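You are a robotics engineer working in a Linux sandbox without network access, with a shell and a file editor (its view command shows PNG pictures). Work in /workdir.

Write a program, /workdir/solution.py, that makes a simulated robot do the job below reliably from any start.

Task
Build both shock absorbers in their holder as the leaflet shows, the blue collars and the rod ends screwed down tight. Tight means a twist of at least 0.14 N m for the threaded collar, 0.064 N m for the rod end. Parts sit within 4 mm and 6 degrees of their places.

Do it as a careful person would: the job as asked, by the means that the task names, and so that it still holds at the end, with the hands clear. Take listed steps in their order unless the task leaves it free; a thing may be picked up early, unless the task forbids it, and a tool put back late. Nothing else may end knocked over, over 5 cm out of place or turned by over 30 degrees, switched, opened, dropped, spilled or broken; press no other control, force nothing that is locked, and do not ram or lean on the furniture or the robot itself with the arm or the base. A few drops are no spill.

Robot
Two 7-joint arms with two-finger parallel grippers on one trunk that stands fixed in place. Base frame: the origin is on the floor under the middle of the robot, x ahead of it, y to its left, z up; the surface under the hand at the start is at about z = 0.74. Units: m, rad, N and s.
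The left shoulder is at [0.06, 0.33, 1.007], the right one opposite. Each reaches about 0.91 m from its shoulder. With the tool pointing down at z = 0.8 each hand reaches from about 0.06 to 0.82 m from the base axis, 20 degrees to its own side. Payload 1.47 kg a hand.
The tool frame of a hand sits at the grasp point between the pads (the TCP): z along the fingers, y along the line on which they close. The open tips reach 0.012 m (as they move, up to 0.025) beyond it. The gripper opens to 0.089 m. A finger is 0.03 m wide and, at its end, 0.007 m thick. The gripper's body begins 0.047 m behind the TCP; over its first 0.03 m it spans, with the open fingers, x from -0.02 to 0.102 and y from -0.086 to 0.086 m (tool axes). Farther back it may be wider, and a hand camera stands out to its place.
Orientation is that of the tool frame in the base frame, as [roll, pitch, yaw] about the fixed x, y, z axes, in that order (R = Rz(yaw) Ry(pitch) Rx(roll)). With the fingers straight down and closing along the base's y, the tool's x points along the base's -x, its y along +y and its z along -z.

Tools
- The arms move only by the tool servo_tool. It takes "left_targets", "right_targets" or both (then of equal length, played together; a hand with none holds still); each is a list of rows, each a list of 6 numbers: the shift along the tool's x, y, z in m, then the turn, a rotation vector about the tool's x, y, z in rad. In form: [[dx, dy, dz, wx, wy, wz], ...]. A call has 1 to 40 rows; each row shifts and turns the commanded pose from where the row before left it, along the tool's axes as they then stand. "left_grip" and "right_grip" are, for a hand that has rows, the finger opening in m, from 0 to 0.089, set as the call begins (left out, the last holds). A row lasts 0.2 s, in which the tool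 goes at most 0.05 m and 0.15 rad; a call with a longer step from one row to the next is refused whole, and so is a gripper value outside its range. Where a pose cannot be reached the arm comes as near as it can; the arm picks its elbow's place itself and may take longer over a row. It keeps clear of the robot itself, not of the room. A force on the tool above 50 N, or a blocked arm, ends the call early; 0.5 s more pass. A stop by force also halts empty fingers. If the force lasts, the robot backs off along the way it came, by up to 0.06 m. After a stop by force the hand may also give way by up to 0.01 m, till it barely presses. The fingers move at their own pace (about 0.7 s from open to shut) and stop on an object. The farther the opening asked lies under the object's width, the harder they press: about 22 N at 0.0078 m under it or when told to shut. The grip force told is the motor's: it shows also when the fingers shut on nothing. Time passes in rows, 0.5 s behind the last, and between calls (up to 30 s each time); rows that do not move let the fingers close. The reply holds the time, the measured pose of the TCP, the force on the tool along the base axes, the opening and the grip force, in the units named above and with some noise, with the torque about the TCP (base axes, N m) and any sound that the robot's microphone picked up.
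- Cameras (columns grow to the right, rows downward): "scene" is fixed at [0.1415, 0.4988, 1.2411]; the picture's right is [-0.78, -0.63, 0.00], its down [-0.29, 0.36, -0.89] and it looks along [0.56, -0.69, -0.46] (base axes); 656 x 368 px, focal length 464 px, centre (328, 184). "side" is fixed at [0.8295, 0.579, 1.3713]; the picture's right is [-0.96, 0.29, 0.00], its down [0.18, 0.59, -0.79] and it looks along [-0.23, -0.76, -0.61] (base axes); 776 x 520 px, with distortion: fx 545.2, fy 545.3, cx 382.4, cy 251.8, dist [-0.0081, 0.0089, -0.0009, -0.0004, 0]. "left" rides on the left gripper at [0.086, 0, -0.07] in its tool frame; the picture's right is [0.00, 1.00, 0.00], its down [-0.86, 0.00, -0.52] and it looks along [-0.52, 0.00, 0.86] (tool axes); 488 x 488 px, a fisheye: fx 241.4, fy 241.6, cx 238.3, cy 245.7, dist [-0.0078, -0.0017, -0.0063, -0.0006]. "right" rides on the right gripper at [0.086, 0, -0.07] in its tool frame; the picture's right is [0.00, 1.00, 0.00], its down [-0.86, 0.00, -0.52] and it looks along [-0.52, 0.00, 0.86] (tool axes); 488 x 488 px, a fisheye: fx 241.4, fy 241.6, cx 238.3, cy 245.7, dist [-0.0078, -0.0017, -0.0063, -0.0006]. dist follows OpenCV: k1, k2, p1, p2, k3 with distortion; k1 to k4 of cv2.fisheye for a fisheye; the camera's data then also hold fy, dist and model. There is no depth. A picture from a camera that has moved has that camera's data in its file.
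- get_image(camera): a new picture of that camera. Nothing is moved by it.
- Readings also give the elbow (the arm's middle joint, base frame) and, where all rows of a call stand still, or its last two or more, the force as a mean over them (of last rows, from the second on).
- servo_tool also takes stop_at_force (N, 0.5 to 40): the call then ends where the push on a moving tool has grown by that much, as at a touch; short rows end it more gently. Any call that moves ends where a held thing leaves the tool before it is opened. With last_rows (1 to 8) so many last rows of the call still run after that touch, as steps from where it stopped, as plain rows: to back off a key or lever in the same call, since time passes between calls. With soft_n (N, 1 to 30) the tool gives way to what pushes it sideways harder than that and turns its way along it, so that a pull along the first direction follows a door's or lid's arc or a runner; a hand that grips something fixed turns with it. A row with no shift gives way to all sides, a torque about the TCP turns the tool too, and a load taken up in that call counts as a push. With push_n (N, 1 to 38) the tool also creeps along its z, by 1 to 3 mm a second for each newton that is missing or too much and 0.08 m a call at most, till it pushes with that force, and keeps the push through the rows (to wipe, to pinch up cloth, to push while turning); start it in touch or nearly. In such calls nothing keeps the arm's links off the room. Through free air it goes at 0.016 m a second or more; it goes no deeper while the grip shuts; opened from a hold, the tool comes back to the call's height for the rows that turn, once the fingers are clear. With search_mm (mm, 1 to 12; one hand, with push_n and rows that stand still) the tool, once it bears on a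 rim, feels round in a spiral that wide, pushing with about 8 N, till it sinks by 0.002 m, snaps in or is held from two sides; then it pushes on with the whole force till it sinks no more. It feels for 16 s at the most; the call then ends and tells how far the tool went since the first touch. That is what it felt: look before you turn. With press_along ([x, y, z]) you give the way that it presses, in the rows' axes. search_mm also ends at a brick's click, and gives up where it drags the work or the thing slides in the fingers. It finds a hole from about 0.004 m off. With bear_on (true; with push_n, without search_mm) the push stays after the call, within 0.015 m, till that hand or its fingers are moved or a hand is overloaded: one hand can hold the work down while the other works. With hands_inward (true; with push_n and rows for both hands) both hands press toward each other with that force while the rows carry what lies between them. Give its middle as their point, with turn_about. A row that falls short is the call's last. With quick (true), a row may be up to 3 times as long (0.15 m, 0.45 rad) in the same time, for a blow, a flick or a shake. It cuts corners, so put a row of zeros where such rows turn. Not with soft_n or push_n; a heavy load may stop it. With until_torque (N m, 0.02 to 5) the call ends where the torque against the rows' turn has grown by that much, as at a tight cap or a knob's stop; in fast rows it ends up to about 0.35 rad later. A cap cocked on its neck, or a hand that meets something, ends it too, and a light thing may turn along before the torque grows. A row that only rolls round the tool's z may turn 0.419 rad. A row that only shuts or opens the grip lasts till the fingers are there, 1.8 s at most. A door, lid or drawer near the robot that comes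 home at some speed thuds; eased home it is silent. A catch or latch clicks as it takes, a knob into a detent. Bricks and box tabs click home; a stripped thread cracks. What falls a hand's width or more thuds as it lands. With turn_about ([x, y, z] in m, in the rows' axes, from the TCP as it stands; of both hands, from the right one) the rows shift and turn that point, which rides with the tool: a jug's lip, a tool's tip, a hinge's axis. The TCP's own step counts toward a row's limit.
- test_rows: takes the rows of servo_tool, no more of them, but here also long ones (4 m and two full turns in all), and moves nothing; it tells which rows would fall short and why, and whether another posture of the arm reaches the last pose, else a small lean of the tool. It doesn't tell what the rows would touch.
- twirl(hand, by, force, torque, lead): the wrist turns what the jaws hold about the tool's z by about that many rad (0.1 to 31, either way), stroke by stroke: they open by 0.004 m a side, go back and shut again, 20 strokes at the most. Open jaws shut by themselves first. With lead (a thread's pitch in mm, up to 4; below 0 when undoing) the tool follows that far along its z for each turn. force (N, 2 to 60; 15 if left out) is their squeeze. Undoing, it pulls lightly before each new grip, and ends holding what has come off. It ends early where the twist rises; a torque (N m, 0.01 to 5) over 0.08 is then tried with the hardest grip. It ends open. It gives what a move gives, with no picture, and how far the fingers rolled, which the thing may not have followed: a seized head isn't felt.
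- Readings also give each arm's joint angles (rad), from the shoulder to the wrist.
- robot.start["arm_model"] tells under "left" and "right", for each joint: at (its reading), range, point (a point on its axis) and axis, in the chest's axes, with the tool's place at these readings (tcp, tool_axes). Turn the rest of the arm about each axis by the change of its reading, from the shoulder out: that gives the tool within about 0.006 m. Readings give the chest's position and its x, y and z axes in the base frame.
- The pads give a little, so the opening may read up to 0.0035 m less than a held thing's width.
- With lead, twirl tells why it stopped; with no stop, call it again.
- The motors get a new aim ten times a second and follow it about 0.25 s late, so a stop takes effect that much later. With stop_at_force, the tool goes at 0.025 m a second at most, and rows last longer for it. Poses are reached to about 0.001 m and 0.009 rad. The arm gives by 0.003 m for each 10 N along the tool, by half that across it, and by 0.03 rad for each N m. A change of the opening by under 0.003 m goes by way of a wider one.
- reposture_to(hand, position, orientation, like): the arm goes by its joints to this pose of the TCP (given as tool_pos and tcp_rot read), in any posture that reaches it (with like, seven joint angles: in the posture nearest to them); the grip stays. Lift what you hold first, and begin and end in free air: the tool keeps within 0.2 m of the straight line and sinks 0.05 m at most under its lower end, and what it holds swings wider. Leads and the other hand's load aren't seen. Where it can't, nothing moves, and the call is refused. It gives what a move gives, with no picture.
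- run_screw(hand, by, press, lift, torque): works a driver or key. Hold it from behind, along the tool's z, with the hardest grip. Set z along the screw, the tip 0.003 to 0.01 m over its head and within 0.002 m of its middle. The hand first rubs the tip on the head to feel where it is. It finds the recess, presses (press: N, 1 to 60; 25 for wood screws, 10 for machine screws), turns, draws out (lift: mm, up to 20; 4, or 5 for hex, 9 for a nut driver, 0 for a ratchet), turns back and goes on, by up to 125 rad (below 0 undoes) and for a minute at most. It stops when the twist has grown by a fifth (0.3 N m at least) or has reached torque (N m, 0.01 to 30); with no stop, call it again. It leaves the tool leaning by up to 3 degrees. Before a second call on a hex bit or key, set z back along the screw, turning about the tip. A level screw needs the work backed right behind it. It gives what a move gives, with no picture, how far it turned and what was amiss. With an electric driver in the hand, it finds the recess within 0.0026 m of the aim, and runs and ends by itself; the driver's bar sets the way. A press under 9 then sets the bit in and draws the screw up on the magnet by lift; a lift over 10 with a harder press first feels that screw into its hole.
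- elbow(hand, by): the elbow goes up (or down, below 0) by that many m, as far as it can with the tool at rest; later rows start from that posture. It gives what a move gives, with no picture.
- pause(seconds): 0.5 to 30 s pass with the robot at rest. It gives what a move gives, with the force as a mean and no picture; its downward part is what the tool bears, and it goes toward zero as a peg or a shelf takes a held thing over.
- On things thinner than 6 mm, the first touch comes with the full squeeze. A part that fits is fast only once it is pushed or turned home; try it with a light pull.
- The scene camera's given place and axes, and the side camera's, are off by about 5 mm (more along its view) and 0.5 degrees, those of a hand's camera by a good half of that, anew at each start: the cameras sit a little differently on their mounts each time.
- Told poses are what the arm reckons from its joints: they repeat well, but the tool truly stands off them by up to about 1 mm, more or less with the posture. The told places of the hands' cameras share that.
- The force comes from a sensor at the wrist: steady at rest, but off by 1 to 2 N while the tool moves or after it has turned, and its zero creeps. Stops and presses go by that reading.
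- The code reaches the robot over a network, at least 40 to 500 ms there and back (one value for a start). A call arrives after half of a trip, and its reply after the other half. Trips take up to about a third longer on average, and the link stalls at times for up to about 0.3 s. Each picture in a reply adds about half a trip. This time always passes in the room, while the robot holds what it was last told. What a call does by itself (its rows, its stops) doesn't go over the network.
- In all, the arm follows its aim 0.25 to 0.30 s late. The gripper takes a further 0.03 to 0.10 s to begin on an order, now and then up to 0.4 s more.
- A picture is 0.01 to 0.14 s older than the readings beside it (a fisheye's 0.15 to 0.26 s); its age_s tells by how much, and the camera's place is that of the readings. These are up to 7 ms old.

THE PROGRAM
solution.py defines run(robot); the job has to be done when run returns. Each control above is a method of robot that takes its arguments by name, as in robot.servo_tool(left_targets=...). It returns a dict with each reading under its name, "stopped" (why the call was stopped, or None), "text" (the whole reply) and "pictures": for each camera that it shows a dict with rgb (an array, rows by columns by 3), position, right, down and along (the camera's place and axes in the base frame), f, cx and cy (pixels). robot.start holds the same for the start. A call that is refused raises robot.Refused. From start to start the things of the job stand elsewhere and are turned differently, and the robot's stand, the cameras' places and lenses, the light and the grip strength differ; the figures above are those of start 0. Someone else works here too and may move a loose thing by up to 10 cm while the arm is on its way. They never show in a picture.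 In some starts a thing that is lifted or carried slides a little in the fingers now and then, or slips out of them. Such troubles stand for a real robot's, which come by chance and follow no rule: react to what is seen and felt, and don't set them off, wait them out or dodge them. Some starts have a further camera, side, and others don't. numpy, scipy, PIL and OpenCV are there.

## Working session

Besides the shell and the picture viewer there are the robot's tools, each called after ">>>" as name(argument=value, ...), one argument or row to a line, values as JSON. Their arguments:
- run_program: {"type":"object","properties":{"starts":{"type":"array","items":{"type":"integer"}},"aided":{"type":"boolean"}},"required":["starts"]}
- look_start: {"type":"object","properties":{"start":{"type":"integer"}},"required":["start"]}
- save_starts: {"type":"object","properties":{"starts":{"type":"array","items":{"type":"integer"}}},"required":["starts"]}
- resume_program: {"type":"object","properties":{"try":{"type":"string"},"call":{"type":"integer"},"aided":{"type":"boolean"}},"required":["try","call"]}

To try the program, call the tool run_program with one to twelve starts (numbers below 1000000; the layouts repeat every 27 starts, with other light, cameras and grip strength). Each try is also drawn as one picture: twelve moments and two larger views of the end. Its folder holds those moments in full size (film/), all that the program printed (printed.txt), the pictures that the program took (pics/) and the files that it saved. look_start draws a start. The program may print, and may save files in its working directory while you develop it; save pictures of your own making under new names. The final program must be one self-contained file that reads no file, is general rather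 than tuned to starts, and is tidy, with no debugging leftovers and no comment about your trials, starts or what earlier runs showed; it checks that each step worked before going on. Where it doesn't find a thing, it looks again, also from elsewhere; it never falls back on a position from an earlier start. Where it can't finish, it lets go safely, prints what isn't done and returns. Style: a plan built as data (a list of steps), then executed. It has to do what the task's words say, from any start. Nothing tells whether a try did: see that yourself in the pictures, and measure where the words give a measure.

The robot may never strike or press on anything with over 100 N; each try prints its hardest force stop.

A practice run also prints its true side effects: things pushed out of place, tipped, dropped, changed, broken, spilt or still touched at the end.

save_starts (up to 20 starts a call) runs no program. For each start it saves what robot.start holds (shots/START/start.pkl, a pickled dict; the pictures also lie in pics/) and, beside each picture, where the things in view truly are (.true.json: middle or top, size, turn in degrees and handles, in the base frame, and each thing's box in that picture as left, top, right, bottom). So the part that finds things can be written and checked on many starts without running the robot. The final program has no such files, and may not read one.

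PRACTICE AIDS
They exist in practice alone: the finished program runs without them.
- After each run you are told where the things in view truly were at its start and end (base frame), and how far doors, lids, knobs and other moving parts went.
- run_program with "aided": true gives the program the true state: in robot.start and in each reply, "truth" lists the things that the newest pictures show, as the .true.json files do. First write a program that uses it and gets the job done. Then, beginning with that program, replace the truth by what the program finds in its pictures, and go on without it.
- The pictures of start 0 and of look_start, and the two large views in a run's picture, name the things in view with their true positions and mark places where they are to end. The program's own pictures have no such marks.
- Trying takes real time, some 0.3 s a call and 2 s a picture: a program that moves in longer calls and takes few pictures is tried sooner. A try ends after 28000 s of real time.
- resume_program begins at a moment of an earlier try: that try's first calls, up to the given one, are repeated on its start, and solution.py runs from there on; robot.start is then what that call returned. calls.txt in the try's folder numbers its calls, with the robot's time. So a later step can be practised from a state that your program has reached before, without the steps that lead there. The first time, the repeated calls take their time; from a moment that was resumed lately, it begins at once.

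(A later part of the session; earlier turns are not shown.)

```bash
cd /workdir && wc src/*.py
```

```text
  111   435  3129 src/a_head.py
   73   420  3145 src/b_parts.py
  248  1636 12881 src/c_vision.py
  132   854  6497 src/d_find.py
  284  1382 12469 src/e_arm.py
  218  1436 10986 src/f_bench.py
  259  1476 12997 src/g_job.py
  279  1614 14004 src/h_build.py
 1604  9253 76108 total
```

```bash
cd /workdir && cat src/a_*.py src/b_*.py
```

```text
"""Builds two shock absorbers in their holder, in the order of the leaflet.

The hand cameras find the holder and the parts. A body is passed from one hand to the other
to stand it up; the other parts are gripped with the hand leaning, so that the rod passes
between the palm and the camera. Lengths are in metres unless multiplied by MM.
"""
from dataclasses import dataclass, field
from functools import lru_cache
from itertools import product
from operator import itemgetter

import cv2
import numpy as np
from scipy import ndimage
from scipy.optimize import least_squares
from scipy.spatial.distance import cdist
from scipy.spatial.transform import Rotation

MM = 0.001
DEG = np.pi / 180
X, Y, Z = np.eye(3)
TABLE = 0.74
HANDS = ("left", "right")
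first = itemgetter(0)


class Trouble(Exception):
    """A step did not work out."""


# ---------------------------------------------------------------- geometry

def unit(vectors):
    return vectors / (np.linalg.norm(vectors, axis=-1, keepdims=True) + 1e-12)


def frame(position=(0, 0, 0), rotation=None):
    """A pose as a 4x4 matrix."""
    pose = np.eye(4)
    pose[:3, 3] = position
    if rotation is not None:
        pose[:3, :3] = rotation
    return pose


def turn(vector):
    return Rotation.from_rotvec(vector).as_matrix()


def rotvec(rotation):
    return Rotation.from_matrix(rotation).as_rotvec()


def inverse(pose):
    return frame(-pose[:3, 3] @ pose[:3, :3], pose[:3, :3].T)


def apply(pose, points):
    return np.asarray(points) @ pose[:3, :3].T + pose[:3, 3]


def shifted(pose, by):
    return frame(by) @ pose


def at_least(pose, height):
    """The pose, raised if need be to a height over the table."""
    return shifted(pose, max(0.0, TABLE + height - pose[2, 3]) * Z)


def swung(pose, centre, vector):
    """The pose turned by a rotation vector about a point."""
    return frame(centre, turn(vector)) @ frame(-np.asarray(centre)) @ pose


def between(start, end, stride, sweep, least=1):
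    """Evenly spaced poses after start up to end, at most stride (m) and sweep (rad) apart."""
    shift = end[:3, 3] - start[:3, 3]
    spin = rotvec(end[:3, :3] @ start[:3, :3].T)
    count = int(np.ceil(max(np.linalg.norm(shift) / stride, np.linalg.norm(spin) / sweep, least) - 1e-6))
    return [frame(start[:3, 3] + shift * k / count, turn(spin * k / count) @ start[:3, :3])
            for k in range(1, count + 1)]


def heading(vector):
    return np.arctan2(vector[1], vector[0])


def level(angle):
    return np.stack([np.cos(angle), np.sin(angle), 0.0 * angle], -1)


def wrapped(angle, period=2 * np.pi):
    return (angle + period / 2) % period - period / 2


def apart(a, b):
    """Distance seen from above."""
    return np.hypot(a[0] - b[0], a[1] - b[1])


def attitude(azimuth, lean):
    """Tool axes with the camera toward the azimuth and the fingers leaning that way."""
    return turn(azimuth * Z) @ turn(-lean * Y) @ np.diag([1.0, -1.0, -1.0])


def tip_reach(opening):
    """How far the fingertips stand beyond the TCP; they swing on 55 mm links."""
    return np.sqrt(0.055 ** 2 - (opening / 2 - 0.009) ** 2) - 0.0298


# ---------------------------------------------------------------- the parts

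@dataclass(frozen=True, eq=False)
class Drum:
    """A cylinder or prism of a part, in mm, and the tone in which it stands out in a picture."""
    tone: str
    radius: float
    foot: float
    top: float
    bore: float = 0.0
    flats: int = 0
    place: np.ndarray = field(default_factory=frame)


@dataclass(frozen=True, eq=False)
class Kind:
    """A sort of part, with its origin in the middle of its foot and z along its axis.

    lies are its poses at rest on the table, the usual one first.
    width is what the fingers span and grip_at the height of their tips over the foot.
    entry and seat are the foot's heights over the table where it meets the shock and where it rests.
    face is what to fit in a close look, if not the drums.
    """
    name: str
    tone: str
    drums: tuple
    lies: tuple
    face: tuple
    width: float
    height: float
    grip_at: float
    entry: float
    seat: float


def kind_in_mm(name, drums, lies, face=None, **sizes):
    tone = next(drum.tone for drum in drums if drum.tone)
    return Kind(name, tone, drums, lies, face or drums, **{key: size * MM for key, size in sizes.items()})


def lying(axis_height, middle):
    return frame([-middle * MM, 0, axis_height * MM], np.array([Z, -Y, X]).T)


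UPRIGHT = frame()
CAP = Drum("blue", 13.9, 13, 25)
TUBE = Drum("glossy", 12, 25, 78.5)
NUT = Drum("blue", 7, 81, 88.2, flats=6)
ROD = Drum("glossy", 2.9, 88.2, 133)
ROD_TIP = Drum("bright", 2.2, 133, 134)
BODY_EYE = Drum("", 7, -4, 4, place=frame(7 * MM * Z, turn(90 * DEG * Y)))
BALL_EYE = Drum("black", 9, -4, 4, place=frame(24 * MM * Z, turn(90 * DEG * Y)))

BODY = kind_in_mm("shock body", [BODY_EYE, CAP, TUBE, NUT, ROD, ROD_TIP], [lying(22, 19), lying(13.5, 19)],
                  width=24, height=134, grip_at=55, entry=20, seat=5)
COLLAR = kind_in_mm("threaded collar", [Drum("blue", 16.7, 0, 9, bore=12.8)], [UPRIGHT, lying(17, 4.5)],
                    [Drum("blue", 16.7, 8.9, 9, bore=12.7)], width=34, height=9, grip_at=1, entry=86, seat=35.5)
SPACER = kind_in_mm("preload spacer", [Drum("metal", 16.7, 7.9, 8, bore=12.5)], [UPRIGHT, lying(16.5, 4)],
                    [Drum("glossy", 16.8, 7.9, 8, bore=12.7)], width=33, height=8, grip_at=1, entry=86, seat=40.3)
BUMP = kind_in_mm("bump stop", [Drum("yellow", 7.9, 0, 12)], [UPRIGHT, lying(7.6, 6)],
                  width=15.3, height=12, grip_at=1.5, entry=139, seat=93)
SPRING = kind_in_mm("coil spring", [Drum("red", 15.3, 0, 75, bore=13.1)], [UPRIGHT, lying(15.3, 37)],
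                    width=31, height=75, grip_at=48, entry=86, seat=48.3)
CUP = kind_in_mm("spring cup", [Drum("", 12, 0, 5), Drum("dark", 16.5, 5, 13)], [UPRIGHT, lying(16.5, 9)],
                 [Drum("glossy", 16.8, 12.9, 13, bore=3.4)], width=33, height=13, grip_at=5.5, entry=139, seat=118.3)
ROD_END = kind_in_mm("rod end", [Drum("black", 6.3, 0, 16), BALL_EYE], [UPRIGHT, lying(6.3, 16)],
                     width=12.6, height=33, grip_at=6, entry=139, seat=138)

PLATE = np.array([60, 160, 4]) * MM
SOCKET = Drum("", 18, 0, 28)
SOCKET_OFFSET = 42 * MM
```

```bash
cd /workdir && cat src/c_*.py src/d_*.py
```

```text
# ---------------------------------------------------------------- pictures

TONES = {"blue": (-1, 0, 1), "yellow": (0.5, 0.5, -1), "red": (1, -1, 0), "black": (-0.2, -0.6, -0.2),
         "dark": (0.4, -1.1, -0.3), "bright": (0.4, 0.3, 0.3), "metal": (0.8, 0, 0.2), "plate": (1, -0.8, 0)}
MAT_COLOUR = np.array([86, 125, 108])
LAYERS = {"blue": [0], "yellow": [1], "red": [2], "black": [3], "dark": [3, 4], "metal": [5], "plate": [6]}


class View:
    """A fisheye picture with the place of its camera, corrected by how it sits on its mount."""

    def __init__(self, picture, lens, mount, balance, opening):
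        self.raw = np.asarray(picture["rgb"], np.float32)
        self.focal = np.array([picture["f"], picture.get("fy", picture["f"])])
        self.centre = np.array([picture["cx"], picture["cy"]])
        self.dist = np.asarray(picture["dist"], float)
        self.told = camera_pose(picture)
        self.tool = self.told @ inverse(lens)
        self.remount(mount)
        self.clear = self.unhidden(opening)
        self.rebalance(balance)

    def remount(self, mount):
        self.pose = self.told @ frame(mount[:3], turn(mount[3:]))
        self.eye = self.pose[:3, 3]

    def rebalance(self, balance):
        self.rgb = self.raw * np.float32(balance)
        self.layers = tone_layers(self.rgb, self.clear)

    def project(self, points):
        local = (points - self.eye) @ self.pose[:3, :3]
        off_axis = np.hypot(local[..., 0], local[..., 1]) + 1e-12
        angle = np.arctan2(off_axis, local[..., 2])
        bent = angle * np.polyval([*self.dist[::-1], 1], np.minimum(angle, 1.3) ** 2)
        return local[..., :2] * (bent / off_axis)[..., None] * self.focal + self.centre

    def unhidden(self, opening):
        """1 where the picture shows the room, 0 on the hand itself and outside the lens."""
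        mask = np.zeros(self.raw.shape[:2], np.uint8)
        cv2.circle(mask, np.int32(self.centre), int(1.04 * self.focal[0]), 1, -1)
        for box in hand_boxes(opening)[:SEEN_BOXES]:
            pixels = self.project(apply(self.tool, box_points(box, 0.01)))
            cv2.fillConvexPoly(mask, cv2.convexHull(np.int32(pixels.round())), 0)
        return np.float32(cv2.erode(mask, np.ones((5, 5), np.uint8), borderValue=0))

    def sees(self, points):
        return sample(self.clear, self.project(points)) > 0.99


def camera_pose(picture):
    axes = np.stack([picture[key] for key in ("right", "down", "along")], 1)
    return frame(picture["position"], Rotation.from_matrix(axes).as_matrix())


def ramp(values, none, full):
    return np.clip((values - none) / (full - none), 0, 1)


def tone_layers(rgb, clear):
    """How much each pixel belongs to each of the LAYERS, from 0 to 1.

    Lightness is weighted so that mat and table come out alike, and taken against its surroundings.
    """
    smooth = cv2.GaussianBlur(rgb, (0, 0), 0.7)
    grey = smooth.mean(2) + 5
    red, green, blue = np.moveaxis(smooth, 2, 0) / (3 * grey)
    light = grey * (1 + 2.7 * np.clip(green - red, 0, 0.13))
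    unbiased = np.where(clear > 0, np.minimum(light, 255), np.indices(grey.shape).sum(0) % 2 * 255)
    light /= cv2.medianBlur(np.uint8(unbiased), 121) + 1.0
    colours = np.array([ramp(blue - green, 0.06, 0.12), ramp(np.minimum(red, green) - blue, 0.09, 0.17),
                        ramp(red - green - 0.4 * (green - blue), 0.02, 0.09)]) * ramp(grey, 30, 48)
    plain, pale = 1 - colours.max(0), ramp(red - green, -0.13, 0)
    return np.float32(np.dstack([*colours, plain * ramp(light, 0.62, 0.45), plain * ramp(light - 0.2 * pale, 0.68, 0.5),
                                 plain * ramp(light, 1.04, 1.18) * ramp(pale, 0.3, 0.7), pale])) * clear[..., None]


def sample(image, pixels):
    return ndimage.map_coordinates(image, [pixels[..., 1], pixels[..., 0]], order=1)


def peaks(response, offsets, reach):
    """Offset and strength of the best peak in each row, with a liking for near ones."""
    inner = response[:, 1:-1]
    crest = (inner > response[:, :-2]) & (inner >= response[:, 2:]) & (np.abs(offsets[1:-1]) <= reach)
    best = np.argmax(inner * crest * np.exp(-0.5 * (offsets[1:-1] / reach) ** 2), 1)
    rows = np.arange(len(best))
    before, at, after = (response[rows, best + k] for k in range(3))
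    fine = np.clip((before - after) / (before - 2 * at + after - 1e-9), -1, 1) * 0.125
    return offsets[best + 1] + fine, at * crest[rows, best]


# ---------------------------------------------------------------- outlines

def drum_outline(drum, eye):
    """Points, tangents and outward directions of a drum's silhouette as seen from the eye."""
    eye = apply(inverse(drum.place), eye) / MM
    angles = (np.arange(48) + 0.5) * 7.5 * DEG
    facing = angles - wrapped(angles, 2 * np.pi / drum.flats) if drum.flats else angles
    normals, rim = level(facing), level(angles) / np.cos(angles - facing)[:, None]
    pieces = [np.zeros((3, 0, 3))]
    for radius, side in ((drum.radius, 1), (drum.bore, -1))[:2 if drum.bore else 1]:
        wall_seen = side * (normals @ eye - radius) > 0
        for height, end in ((drum.top, 1), (drum.foot, -1)):
            face_seen = end * (eye[2] - height) > 0
            edge = np.full(48, face_seen) if drum.top - drum.foot <= 1 else wall_seen != face_seen
            outward = side * normals if face_seen else 0.2 * side * normals + end * Z
            pieces.append(np.array([rim * radius + height * Z, np.cross(Z, normals), outward])[:, edge])
        if side > 0 and np.hypot(*eye[:2]) > 0.25 * abs(eye[2]) and drum.tone != "red":
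            heights = np.arange(drum.foot + 1, drum.top, max(1.2, (drum.top - drum.foot) / 20))[:, None] * Z
            for sign in (1, -1):
                out = level(heading(eye) + sign * np.arccos(min(1, radius / np.hypot(*eye[:2]))))
                pieces.append(np.array(np.broadcast_arrays(rim[np.argmax(rim @ out)] * radius + heights, Z, out)))
    curve = np.concatenate(pieces, 1) @ drum.place[:3, :3].T
    curve[0] = curve[0] * MM + drum.place[:3, 3]
    return curve


def covers(drum, points, eye, margin, from_behind=False):
    """Which lines of sight pass through the drum, grown by a margin in mm, before they reach the points."""
    points, eye = (apply(inverse(drum.place), where) / MM for where in (points, eye))
    ray = unit(eye - points) + 1e-9
    ends = (np.array([[drum.foot - margin], [drum.top + margin]]) - points[:, 2]) / ray[:, 2]
    first, last = np.maximum(np.sort(ends, 0), -np.inf if from_behind else 1.0)
    nearest = np.clip(-(points * ray)[:, :2].sum(1) / (ray[:, :2] ** 2).sum(1), first, last)
    radii = np.linalg.norm(points[:, :2] + np.array([nearest, first, last])[..., None] * ray[:, :2], axis=2)
    return (last > first) & (radii[0] < drum.radius + margin) & (radii[1:].max(0) > drum.bore - margin)


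def drums_outline(drums):
    """The outline of a set of drums: a function from the eye to pieces (tone, curve)."""
    def outline(eye):
        for drum in drums:
            if drum.tone:
                curve = drum_outline(drum, eye)
                for other in drums:
                    if other is not drum:
                        curve = curve[:, ~covers(other, curve[0], eye, 0.5, other.tone == drum.tone == "black")]
                yield drum.tone, curve
    return outline


def plate_outline(eye):
    for out, along in ((X, Y), (-X, Y), (Y, X), (-Y, X)):
        half_out, half_along = np.abs(out) @ PLATE / 2, along @ PLATE / 2
        height = PLATE[2] * (0.7 if eye @ out > half_out else 1)
        steps = np.arange(4 * MM - half_along, half_along - 3 * MM, 3 * MM)[:, None]
        yield "plate", np.broadcast_arrays(half_out * out + steps * along + height * Z, along, out)


# ---------------------------------------------------------------- fitting outlines to pictures

def find_edges(view, outline, pose, reach):
    """Model points in sight, their normals in the picture, the edges found there and their weights."""
    found = [np.zeros((0, 8))]
    offsets = np.arange(-reach - 2, reach + 2.01, 0.25)
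    for tone, curve in outline(apply(inverse(pose), view.eye)):
        curve = np.asarray(curve) @ pose[:3, :3].T
        curve[0] += pose[:3, 3]
        points, tangents, outward = curve[:, view.sees(curve[0])]
        if len(points) < 3:
            continue
        pixels, ahead, outside = view.project(points + 0.1 * MM * np.array([0 * points, tangents, outward]))
        normals = unit((ahead - pixels)[:, ::-1] * [1, -1])
        normals *= np.sign(((outside - pixels) * normals).sum(1, keepdims=True))
        rows = pixels[:, None] + offsets[:, None] * normals[:, None]
        colours = cv2.remap(view.rgb, np.float32(rows), None, cv2.INTER_LINEAR)
        fall = -4 * ndimage.gaussian_filter1d(colours, 3, axis=1, order=1, mode="nearest")
        fall = 0.6 * np.linalg.norm(fall, axis=2) if tone == "glossy" else fall @ TONES[tone]
        offset, strength = peaks(fall * sample(view.clear, rows), offsets, reach)
        weight = np.clip(strength / max(np.percentile(strength, 60), 6.0), 0, 1) * (strength > 2.0)
        found.append(np.c_[points, normals, pixels + offset[:, None] * normals, weight])
    table = np.concatenate(found)
    return table[:, :3], table[:, 3:5], table[:, 5:7], table[:, 7]


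def freedom(shifts=(), turns=(), about=(0, 0, 0)):
    """The ways in which a pose is in doubt, each scaled by how much; about is taken from its origin."""
    return np.array([[*v, 0, 0, 0] for v in shifts] + [[*np.cross(about, v), *v] for v in turns])


def varied(pose, twist):
    return frame(pose[:3, 3] + twist[:3], turn(twist[3:]) @ pose[:3, :3])


def refine(view, outline, guess, doubt, amounts):
    """Draws the outline onto the nearest edges. Returns the share that lies on edges, and the pose."""
    for reach in (9, 6, 4, 2.5, 2, 1.5):
        pose = varied(guess, amounts @ doubt)
        points, normals, edges, weights = find_edges(view, outline, pose, reach)
        if len(points) < 12:
            return 0.0, pose
        pixels = view.project(points)
        moves = doubt[:, None, :3] + np.cross(doubt[:, None, 3:], points - pose[:3, 3])
        slopes = ((view.project(points + 0.01 * moves) - pixels) * normals).sum(2).T / 0.01
        misses = ((edges - pixels) * normals).sum(1)
        step = np.zeros(len(doubt))
        for scale in np.linspace(reach, 0.3 * reach, 5):
            trust = weights / (1 + ((misses - slopes @ step) / scale) ** 2) ** 2
            step = np.linalg.solve((slopes.T * trust) @ slopes + 3 * np.eye(len(doubt)),
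                                   (slopes.T * trust) @ misses - 3 * amounts)
        amounts = amounts + step
    return np.mean((np.abs(misses - slopes @ step) < 1.0) & (weights > 0.25)), varied(guess, amounts @ doubt)


def fit(view, outline, guess, doubt):
    """The best share and pose found from the guess and, unless that is convincing, from all round it."""
    fits = [refine(view, outline, guess, doubt, np.zeros(len(doubt)))]
    if fits[0][0] < 0.78:
        others = [refine(view, outline, guess, doubt, by * way) for way in np.eye(len(doubt)) for by in (-1.5, 1.5)]
        fits += [(share - 0.04, pose) for share, pose in others]
    return max(fits, key=first)


def calibrate(views_by_arm, holder):
    """Finds the holder, each camera's seat on its mount and its colour balance, all from the same views."""
    mount_doubt = np.array([3 * MM] * 3 + [0.3 * DEG] * 3)
    holder_doubt = freedom([0.02 * X, 0.02 * Y, 0.3 * MM * Z], [5 * DEG * Z])

    def assume(amounts):
        for (arm, views), mount in zip(views_by_arm.items(), amounts[4:].reshape(-1, 6)):
            arm.mount = mount * mount_doubt
            for view in views:
                view.remount(arm.mount)
        return varied(holder, amounts[:4] @ holder_doubt)

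    def misses(amounts, pose, matches):
        change = assume(amounts) @ inverse(pose)
        return np.concatenate([np.tile(0.1 * amounts, 100)] + [
            ((view.project(apply(change, points)) - edges) * normals).sum(1) * weights
            for view, (points, normals, edges, weights) in matches])

    amounts = np.zeros(4 + 6 * len(views_by_arm))
    for reach in (10, 5, 2.5, 1.5):
        pose = assume(amounts)
        matches = [(view, find_edges(view, plate_outline, pose, reach))
                   for views in views_by_arm.values() for view in views]
        amounts = least_squares(misses, amounts, args=(pose, matches), loss="cauchy", f_scale=reach / 4).x
    pose = assume(amounts)
    mat = apply(pose, box_points(((-0.12, 0.12), (-0.25, 0.25), (0, 0)), 0.01))
    for arm, views in views_by_arm.items():
        colours = [view.raw[tuple(np.int32(view.project(mat[view.sees(mat)])).T[::-1])] for view in views]
        arm.balance = MAT_COLOUR / np.median(np.concatenate(colours), 0)
        for view in views:
            view.rebalance(arm.balance)
    return pose


# ---------------------------------------------------------------- finding things on the table

CELL = 2 * MM
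CELLS = [0.2, -0.7, TABLE] + CELL * np.dstack([*np.mgrid[:430, :620], np.zeros((430, 620))])
CIRCLE = level(np.arange(24) * 15 * DEG)


@dataclass(eq=False)
class Thing:
    """A loose part, its way of resting, and how well the pictures agreed with it."""
    kind: Kind
    pose: np.ndarray
    lie: np.ndarray = field(default_factory=lambda: UPRIGHT)
    score: float = 1.0

    @property
    def middle(self):
        return apply(self.pose, self.kind.height / 2 * Z)

    @property
    def upright(self):
        return self.pose[2, 2] > 0.9


def disc(radius):
    return cv2.getStructuringElement(cv2.MORPH_ELLIPSE, (2 * round(radius) + 1,) * 2)


def sharpness(view, points):
    return (view.eye[2] - TABLE) / np.linalg.norm(points - view.eye, axis=-1) ** 2


def top_view(views, height):
    """The tone layers of a level plane over the table, each the median of its three best views."""
    points = CELLS + height * Z
    layers, merits = [], []
    for view in views + views[:1] * (3 - len(views)):
        pixels = np.float32(view.project(points))
        layers.append(cv2.remap(view.layers, pixels, None, cv2.INTER_LINEAR))
        merits.append((cv2.remap(view.clear, pixels, None, cv2.INTER_LINEAR) > 0.99) * sharpness(view, points))
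    order = np.argsort(-np.array(merits), 0)[:3]
    seen = np.take_along_axis(np.array(merits), order, 0)[..., None] > 0
    best = np.take_along_axis(np.array(layers), order[..., None], 0)
    merged = np.where(seen[2], np.median(best, 0), best[0] * seen[0])
    return {tone: merged[..., channels].mean(2) for tone, channels in LAYERS.items()}


def contrast(layer, shape, band):
    """At each place, how much more of the layer lies inside the shape than in a band around it."""
    around = cv2.dilate(shape, disc(band)) - shape
    kernel = shape / max(shape.sum(), 1) - around / max(around.sum(), 1)
    return np.atleast_3d(cv2.filter2D(layer, -1, kernel, borderType=cv2.BORDER_CONSTANT)).max(2)


def find_holder(view):
    """The pose of the pale plate on the green mat, or None."""
    pale = top_view([view], PLATE[2])["plate"]
    matches = []
    for yaw in np.arange(-20, 21, 5) * DEG:
        plate = (np.abs((CELLS[:91, :111] - CELLS[45, 55]) @ turn(yaw * Z)) < PLATE / 2).all(2)
        scores = contrast(pale, np.float32(plate), 8)
        matches.append((scores.max(), frame(CELLS.reshape(-1, 3)[scores.argmax()], turn(yaw * Z))))
    guess = max(matches, key=first)[1]
    share, pose = fit(view, plate_outline, guess, freedom(5 * MM * np.eye(3), [3 * DEG * Z]))
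    return shifted(pose, (TABLE - pose[2, 3]) * Z) if share > 0.65 else None


def shadow(kind, pose, eye, centre, half):
    """A part's silhouette, cast from the eye on the level plane through the centre, in cells of 1 mm."""
    def cast(drum, radius, heights):
        points = apply(pose @ drum.place, MM * np.concatenate([radius * CIRCLE + z * Z for z in heights]))
        points = eye + (points - eye) * (centre[2] - eye[2]) / (points[:, 2:] - eye[2])
        corners = np.int32(16 * (3 * ((points - centre)[:, 1::-1] / MM + half) + 1))
        return cv2.fillConvexPoly(np.zeros((6 * half + 3,) * 2, np.uint8), cv2.convexHull(corners), 255, shift=4)

    def depth(drum):
        return np.linalg.norm(apply(pose @ drum.place, (drum.foot + drum.top) / 2 * MM * Z) - eye)

    shape = 0
    for drum in sorted(kind.drums, key=depth, reverse=True):
        solid = cast(drum, drum.radius, [drum.foot, drum.top])
        if drum.bore:
            solid &= ~(cast(drum, drum.bore, [drum.foot]) & cast(drum, drum.bore, [drum.top]))
        shape = shape | solid if drum.tone == kind.tone else shape & ~solid
    return np.float32(cv2.resize(shape, (2 * half + 1,) * 2, interpolation=cv2.INTER_AREA)) / 255


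def locate(views, kind, lie, spot, span=25):
    """The part in one way of resting, within span mm of a spot, as its silhouettes fit the best views."""
    centre = spot + apply(lie, kind.height / 2 * Z)[2] * Z
    hull = centre + 0.6 * kind.width * CIRCLE + np.multiply.outer([[1], [-1]], centre - spot)
    views = [view for view in views if view.sees(hull).mean() > 0.9]
    views = sorted(views, key=lambda view: -sharpness(view, centre))[:4]
    half = int(0.6 * max(kind.width, kind.height) / MM) + 12
    offsets = MM * np.dstack([*np.mgrid[-half - span:half + span + 1, -half - span:half + span + 1],
                              np.zeros((2 * (half + span) + 1,) * 2)])
    planes = [cv2.remap(view.layers[..., LAYERS[kind.tone]], np.float32(view.project(centre + offsets)),
                        None, cv2.INTER_LINEAR) for view in views]

    def match(yaw, middle):
        pose = frame([*middle[:2], spot[2]], turn(yaw * Z)) @ lie
        scores = [contrast(plane, shadow(kind, pose, view.eye, middle, half), 4)[half:-half, half:-half]
                  for view, plane in zip(views, planes)]
        scores = np.sort(scores, 0)[int(len(views) > 2):].mean(0)
        weights = np.maximum(scores - scores.max() + 0.05, 0).ravel()
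        middle = centre + np.average(offsets[half:-half, half:-half].reshape(-1, 3), 0, weights)
        return scores.max(), yaw, middle

    if not views:
        return Thing(kind, frame(spot) @ lie, lie, 0.0)
    step = 2 * np.pi if abs(lie[2, 2]) > 0.9 and kind is not ROD_END else 12 * DEG
    score, yaw, middle = max((match(yaw, centre) for yaw in np.arange(0, 2 * np.pi - 0.01, step)), key=first)
    for step in (step / 2, step / 4, step / 8):
        score, yaw, middle = max((match(yaw + change, middle) for change in (0, -step, step)), key=first)
    return Thing(kind, frame([*middle[:2], spot[2]], turn(yaw * Z)) @ lie, lie, score)


def identify(views, kind, spot):
    """The part that best explains what lies near a spot, with a liking for its usual way of resting."""
    found = [locate(views, kind, lie, spot) for lie in kind.lies]
    return max(found, key=lambda thing: thing.score + 0.05 * (thing is found[0]))


def likely_spots(layer, kind, count):
    """Where the top view shows a blob of about the part's size."""
    radius = np.hypot(*np.mgrid[-12:13, -12:13]) * CELL
    bore = kind.drums[0].bore * MM if kind.height < kind.width else 0
    scores = contrast(layer, np.float32((radius >= bore) & (radius < kind.width / 2)), 3)
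    tops = (scores == ndimage.maximum_filter(scores, 21)) & (scores > 0.12)
    return CELLS[tops][np.argsort(-scores[tops])[:count]]
```

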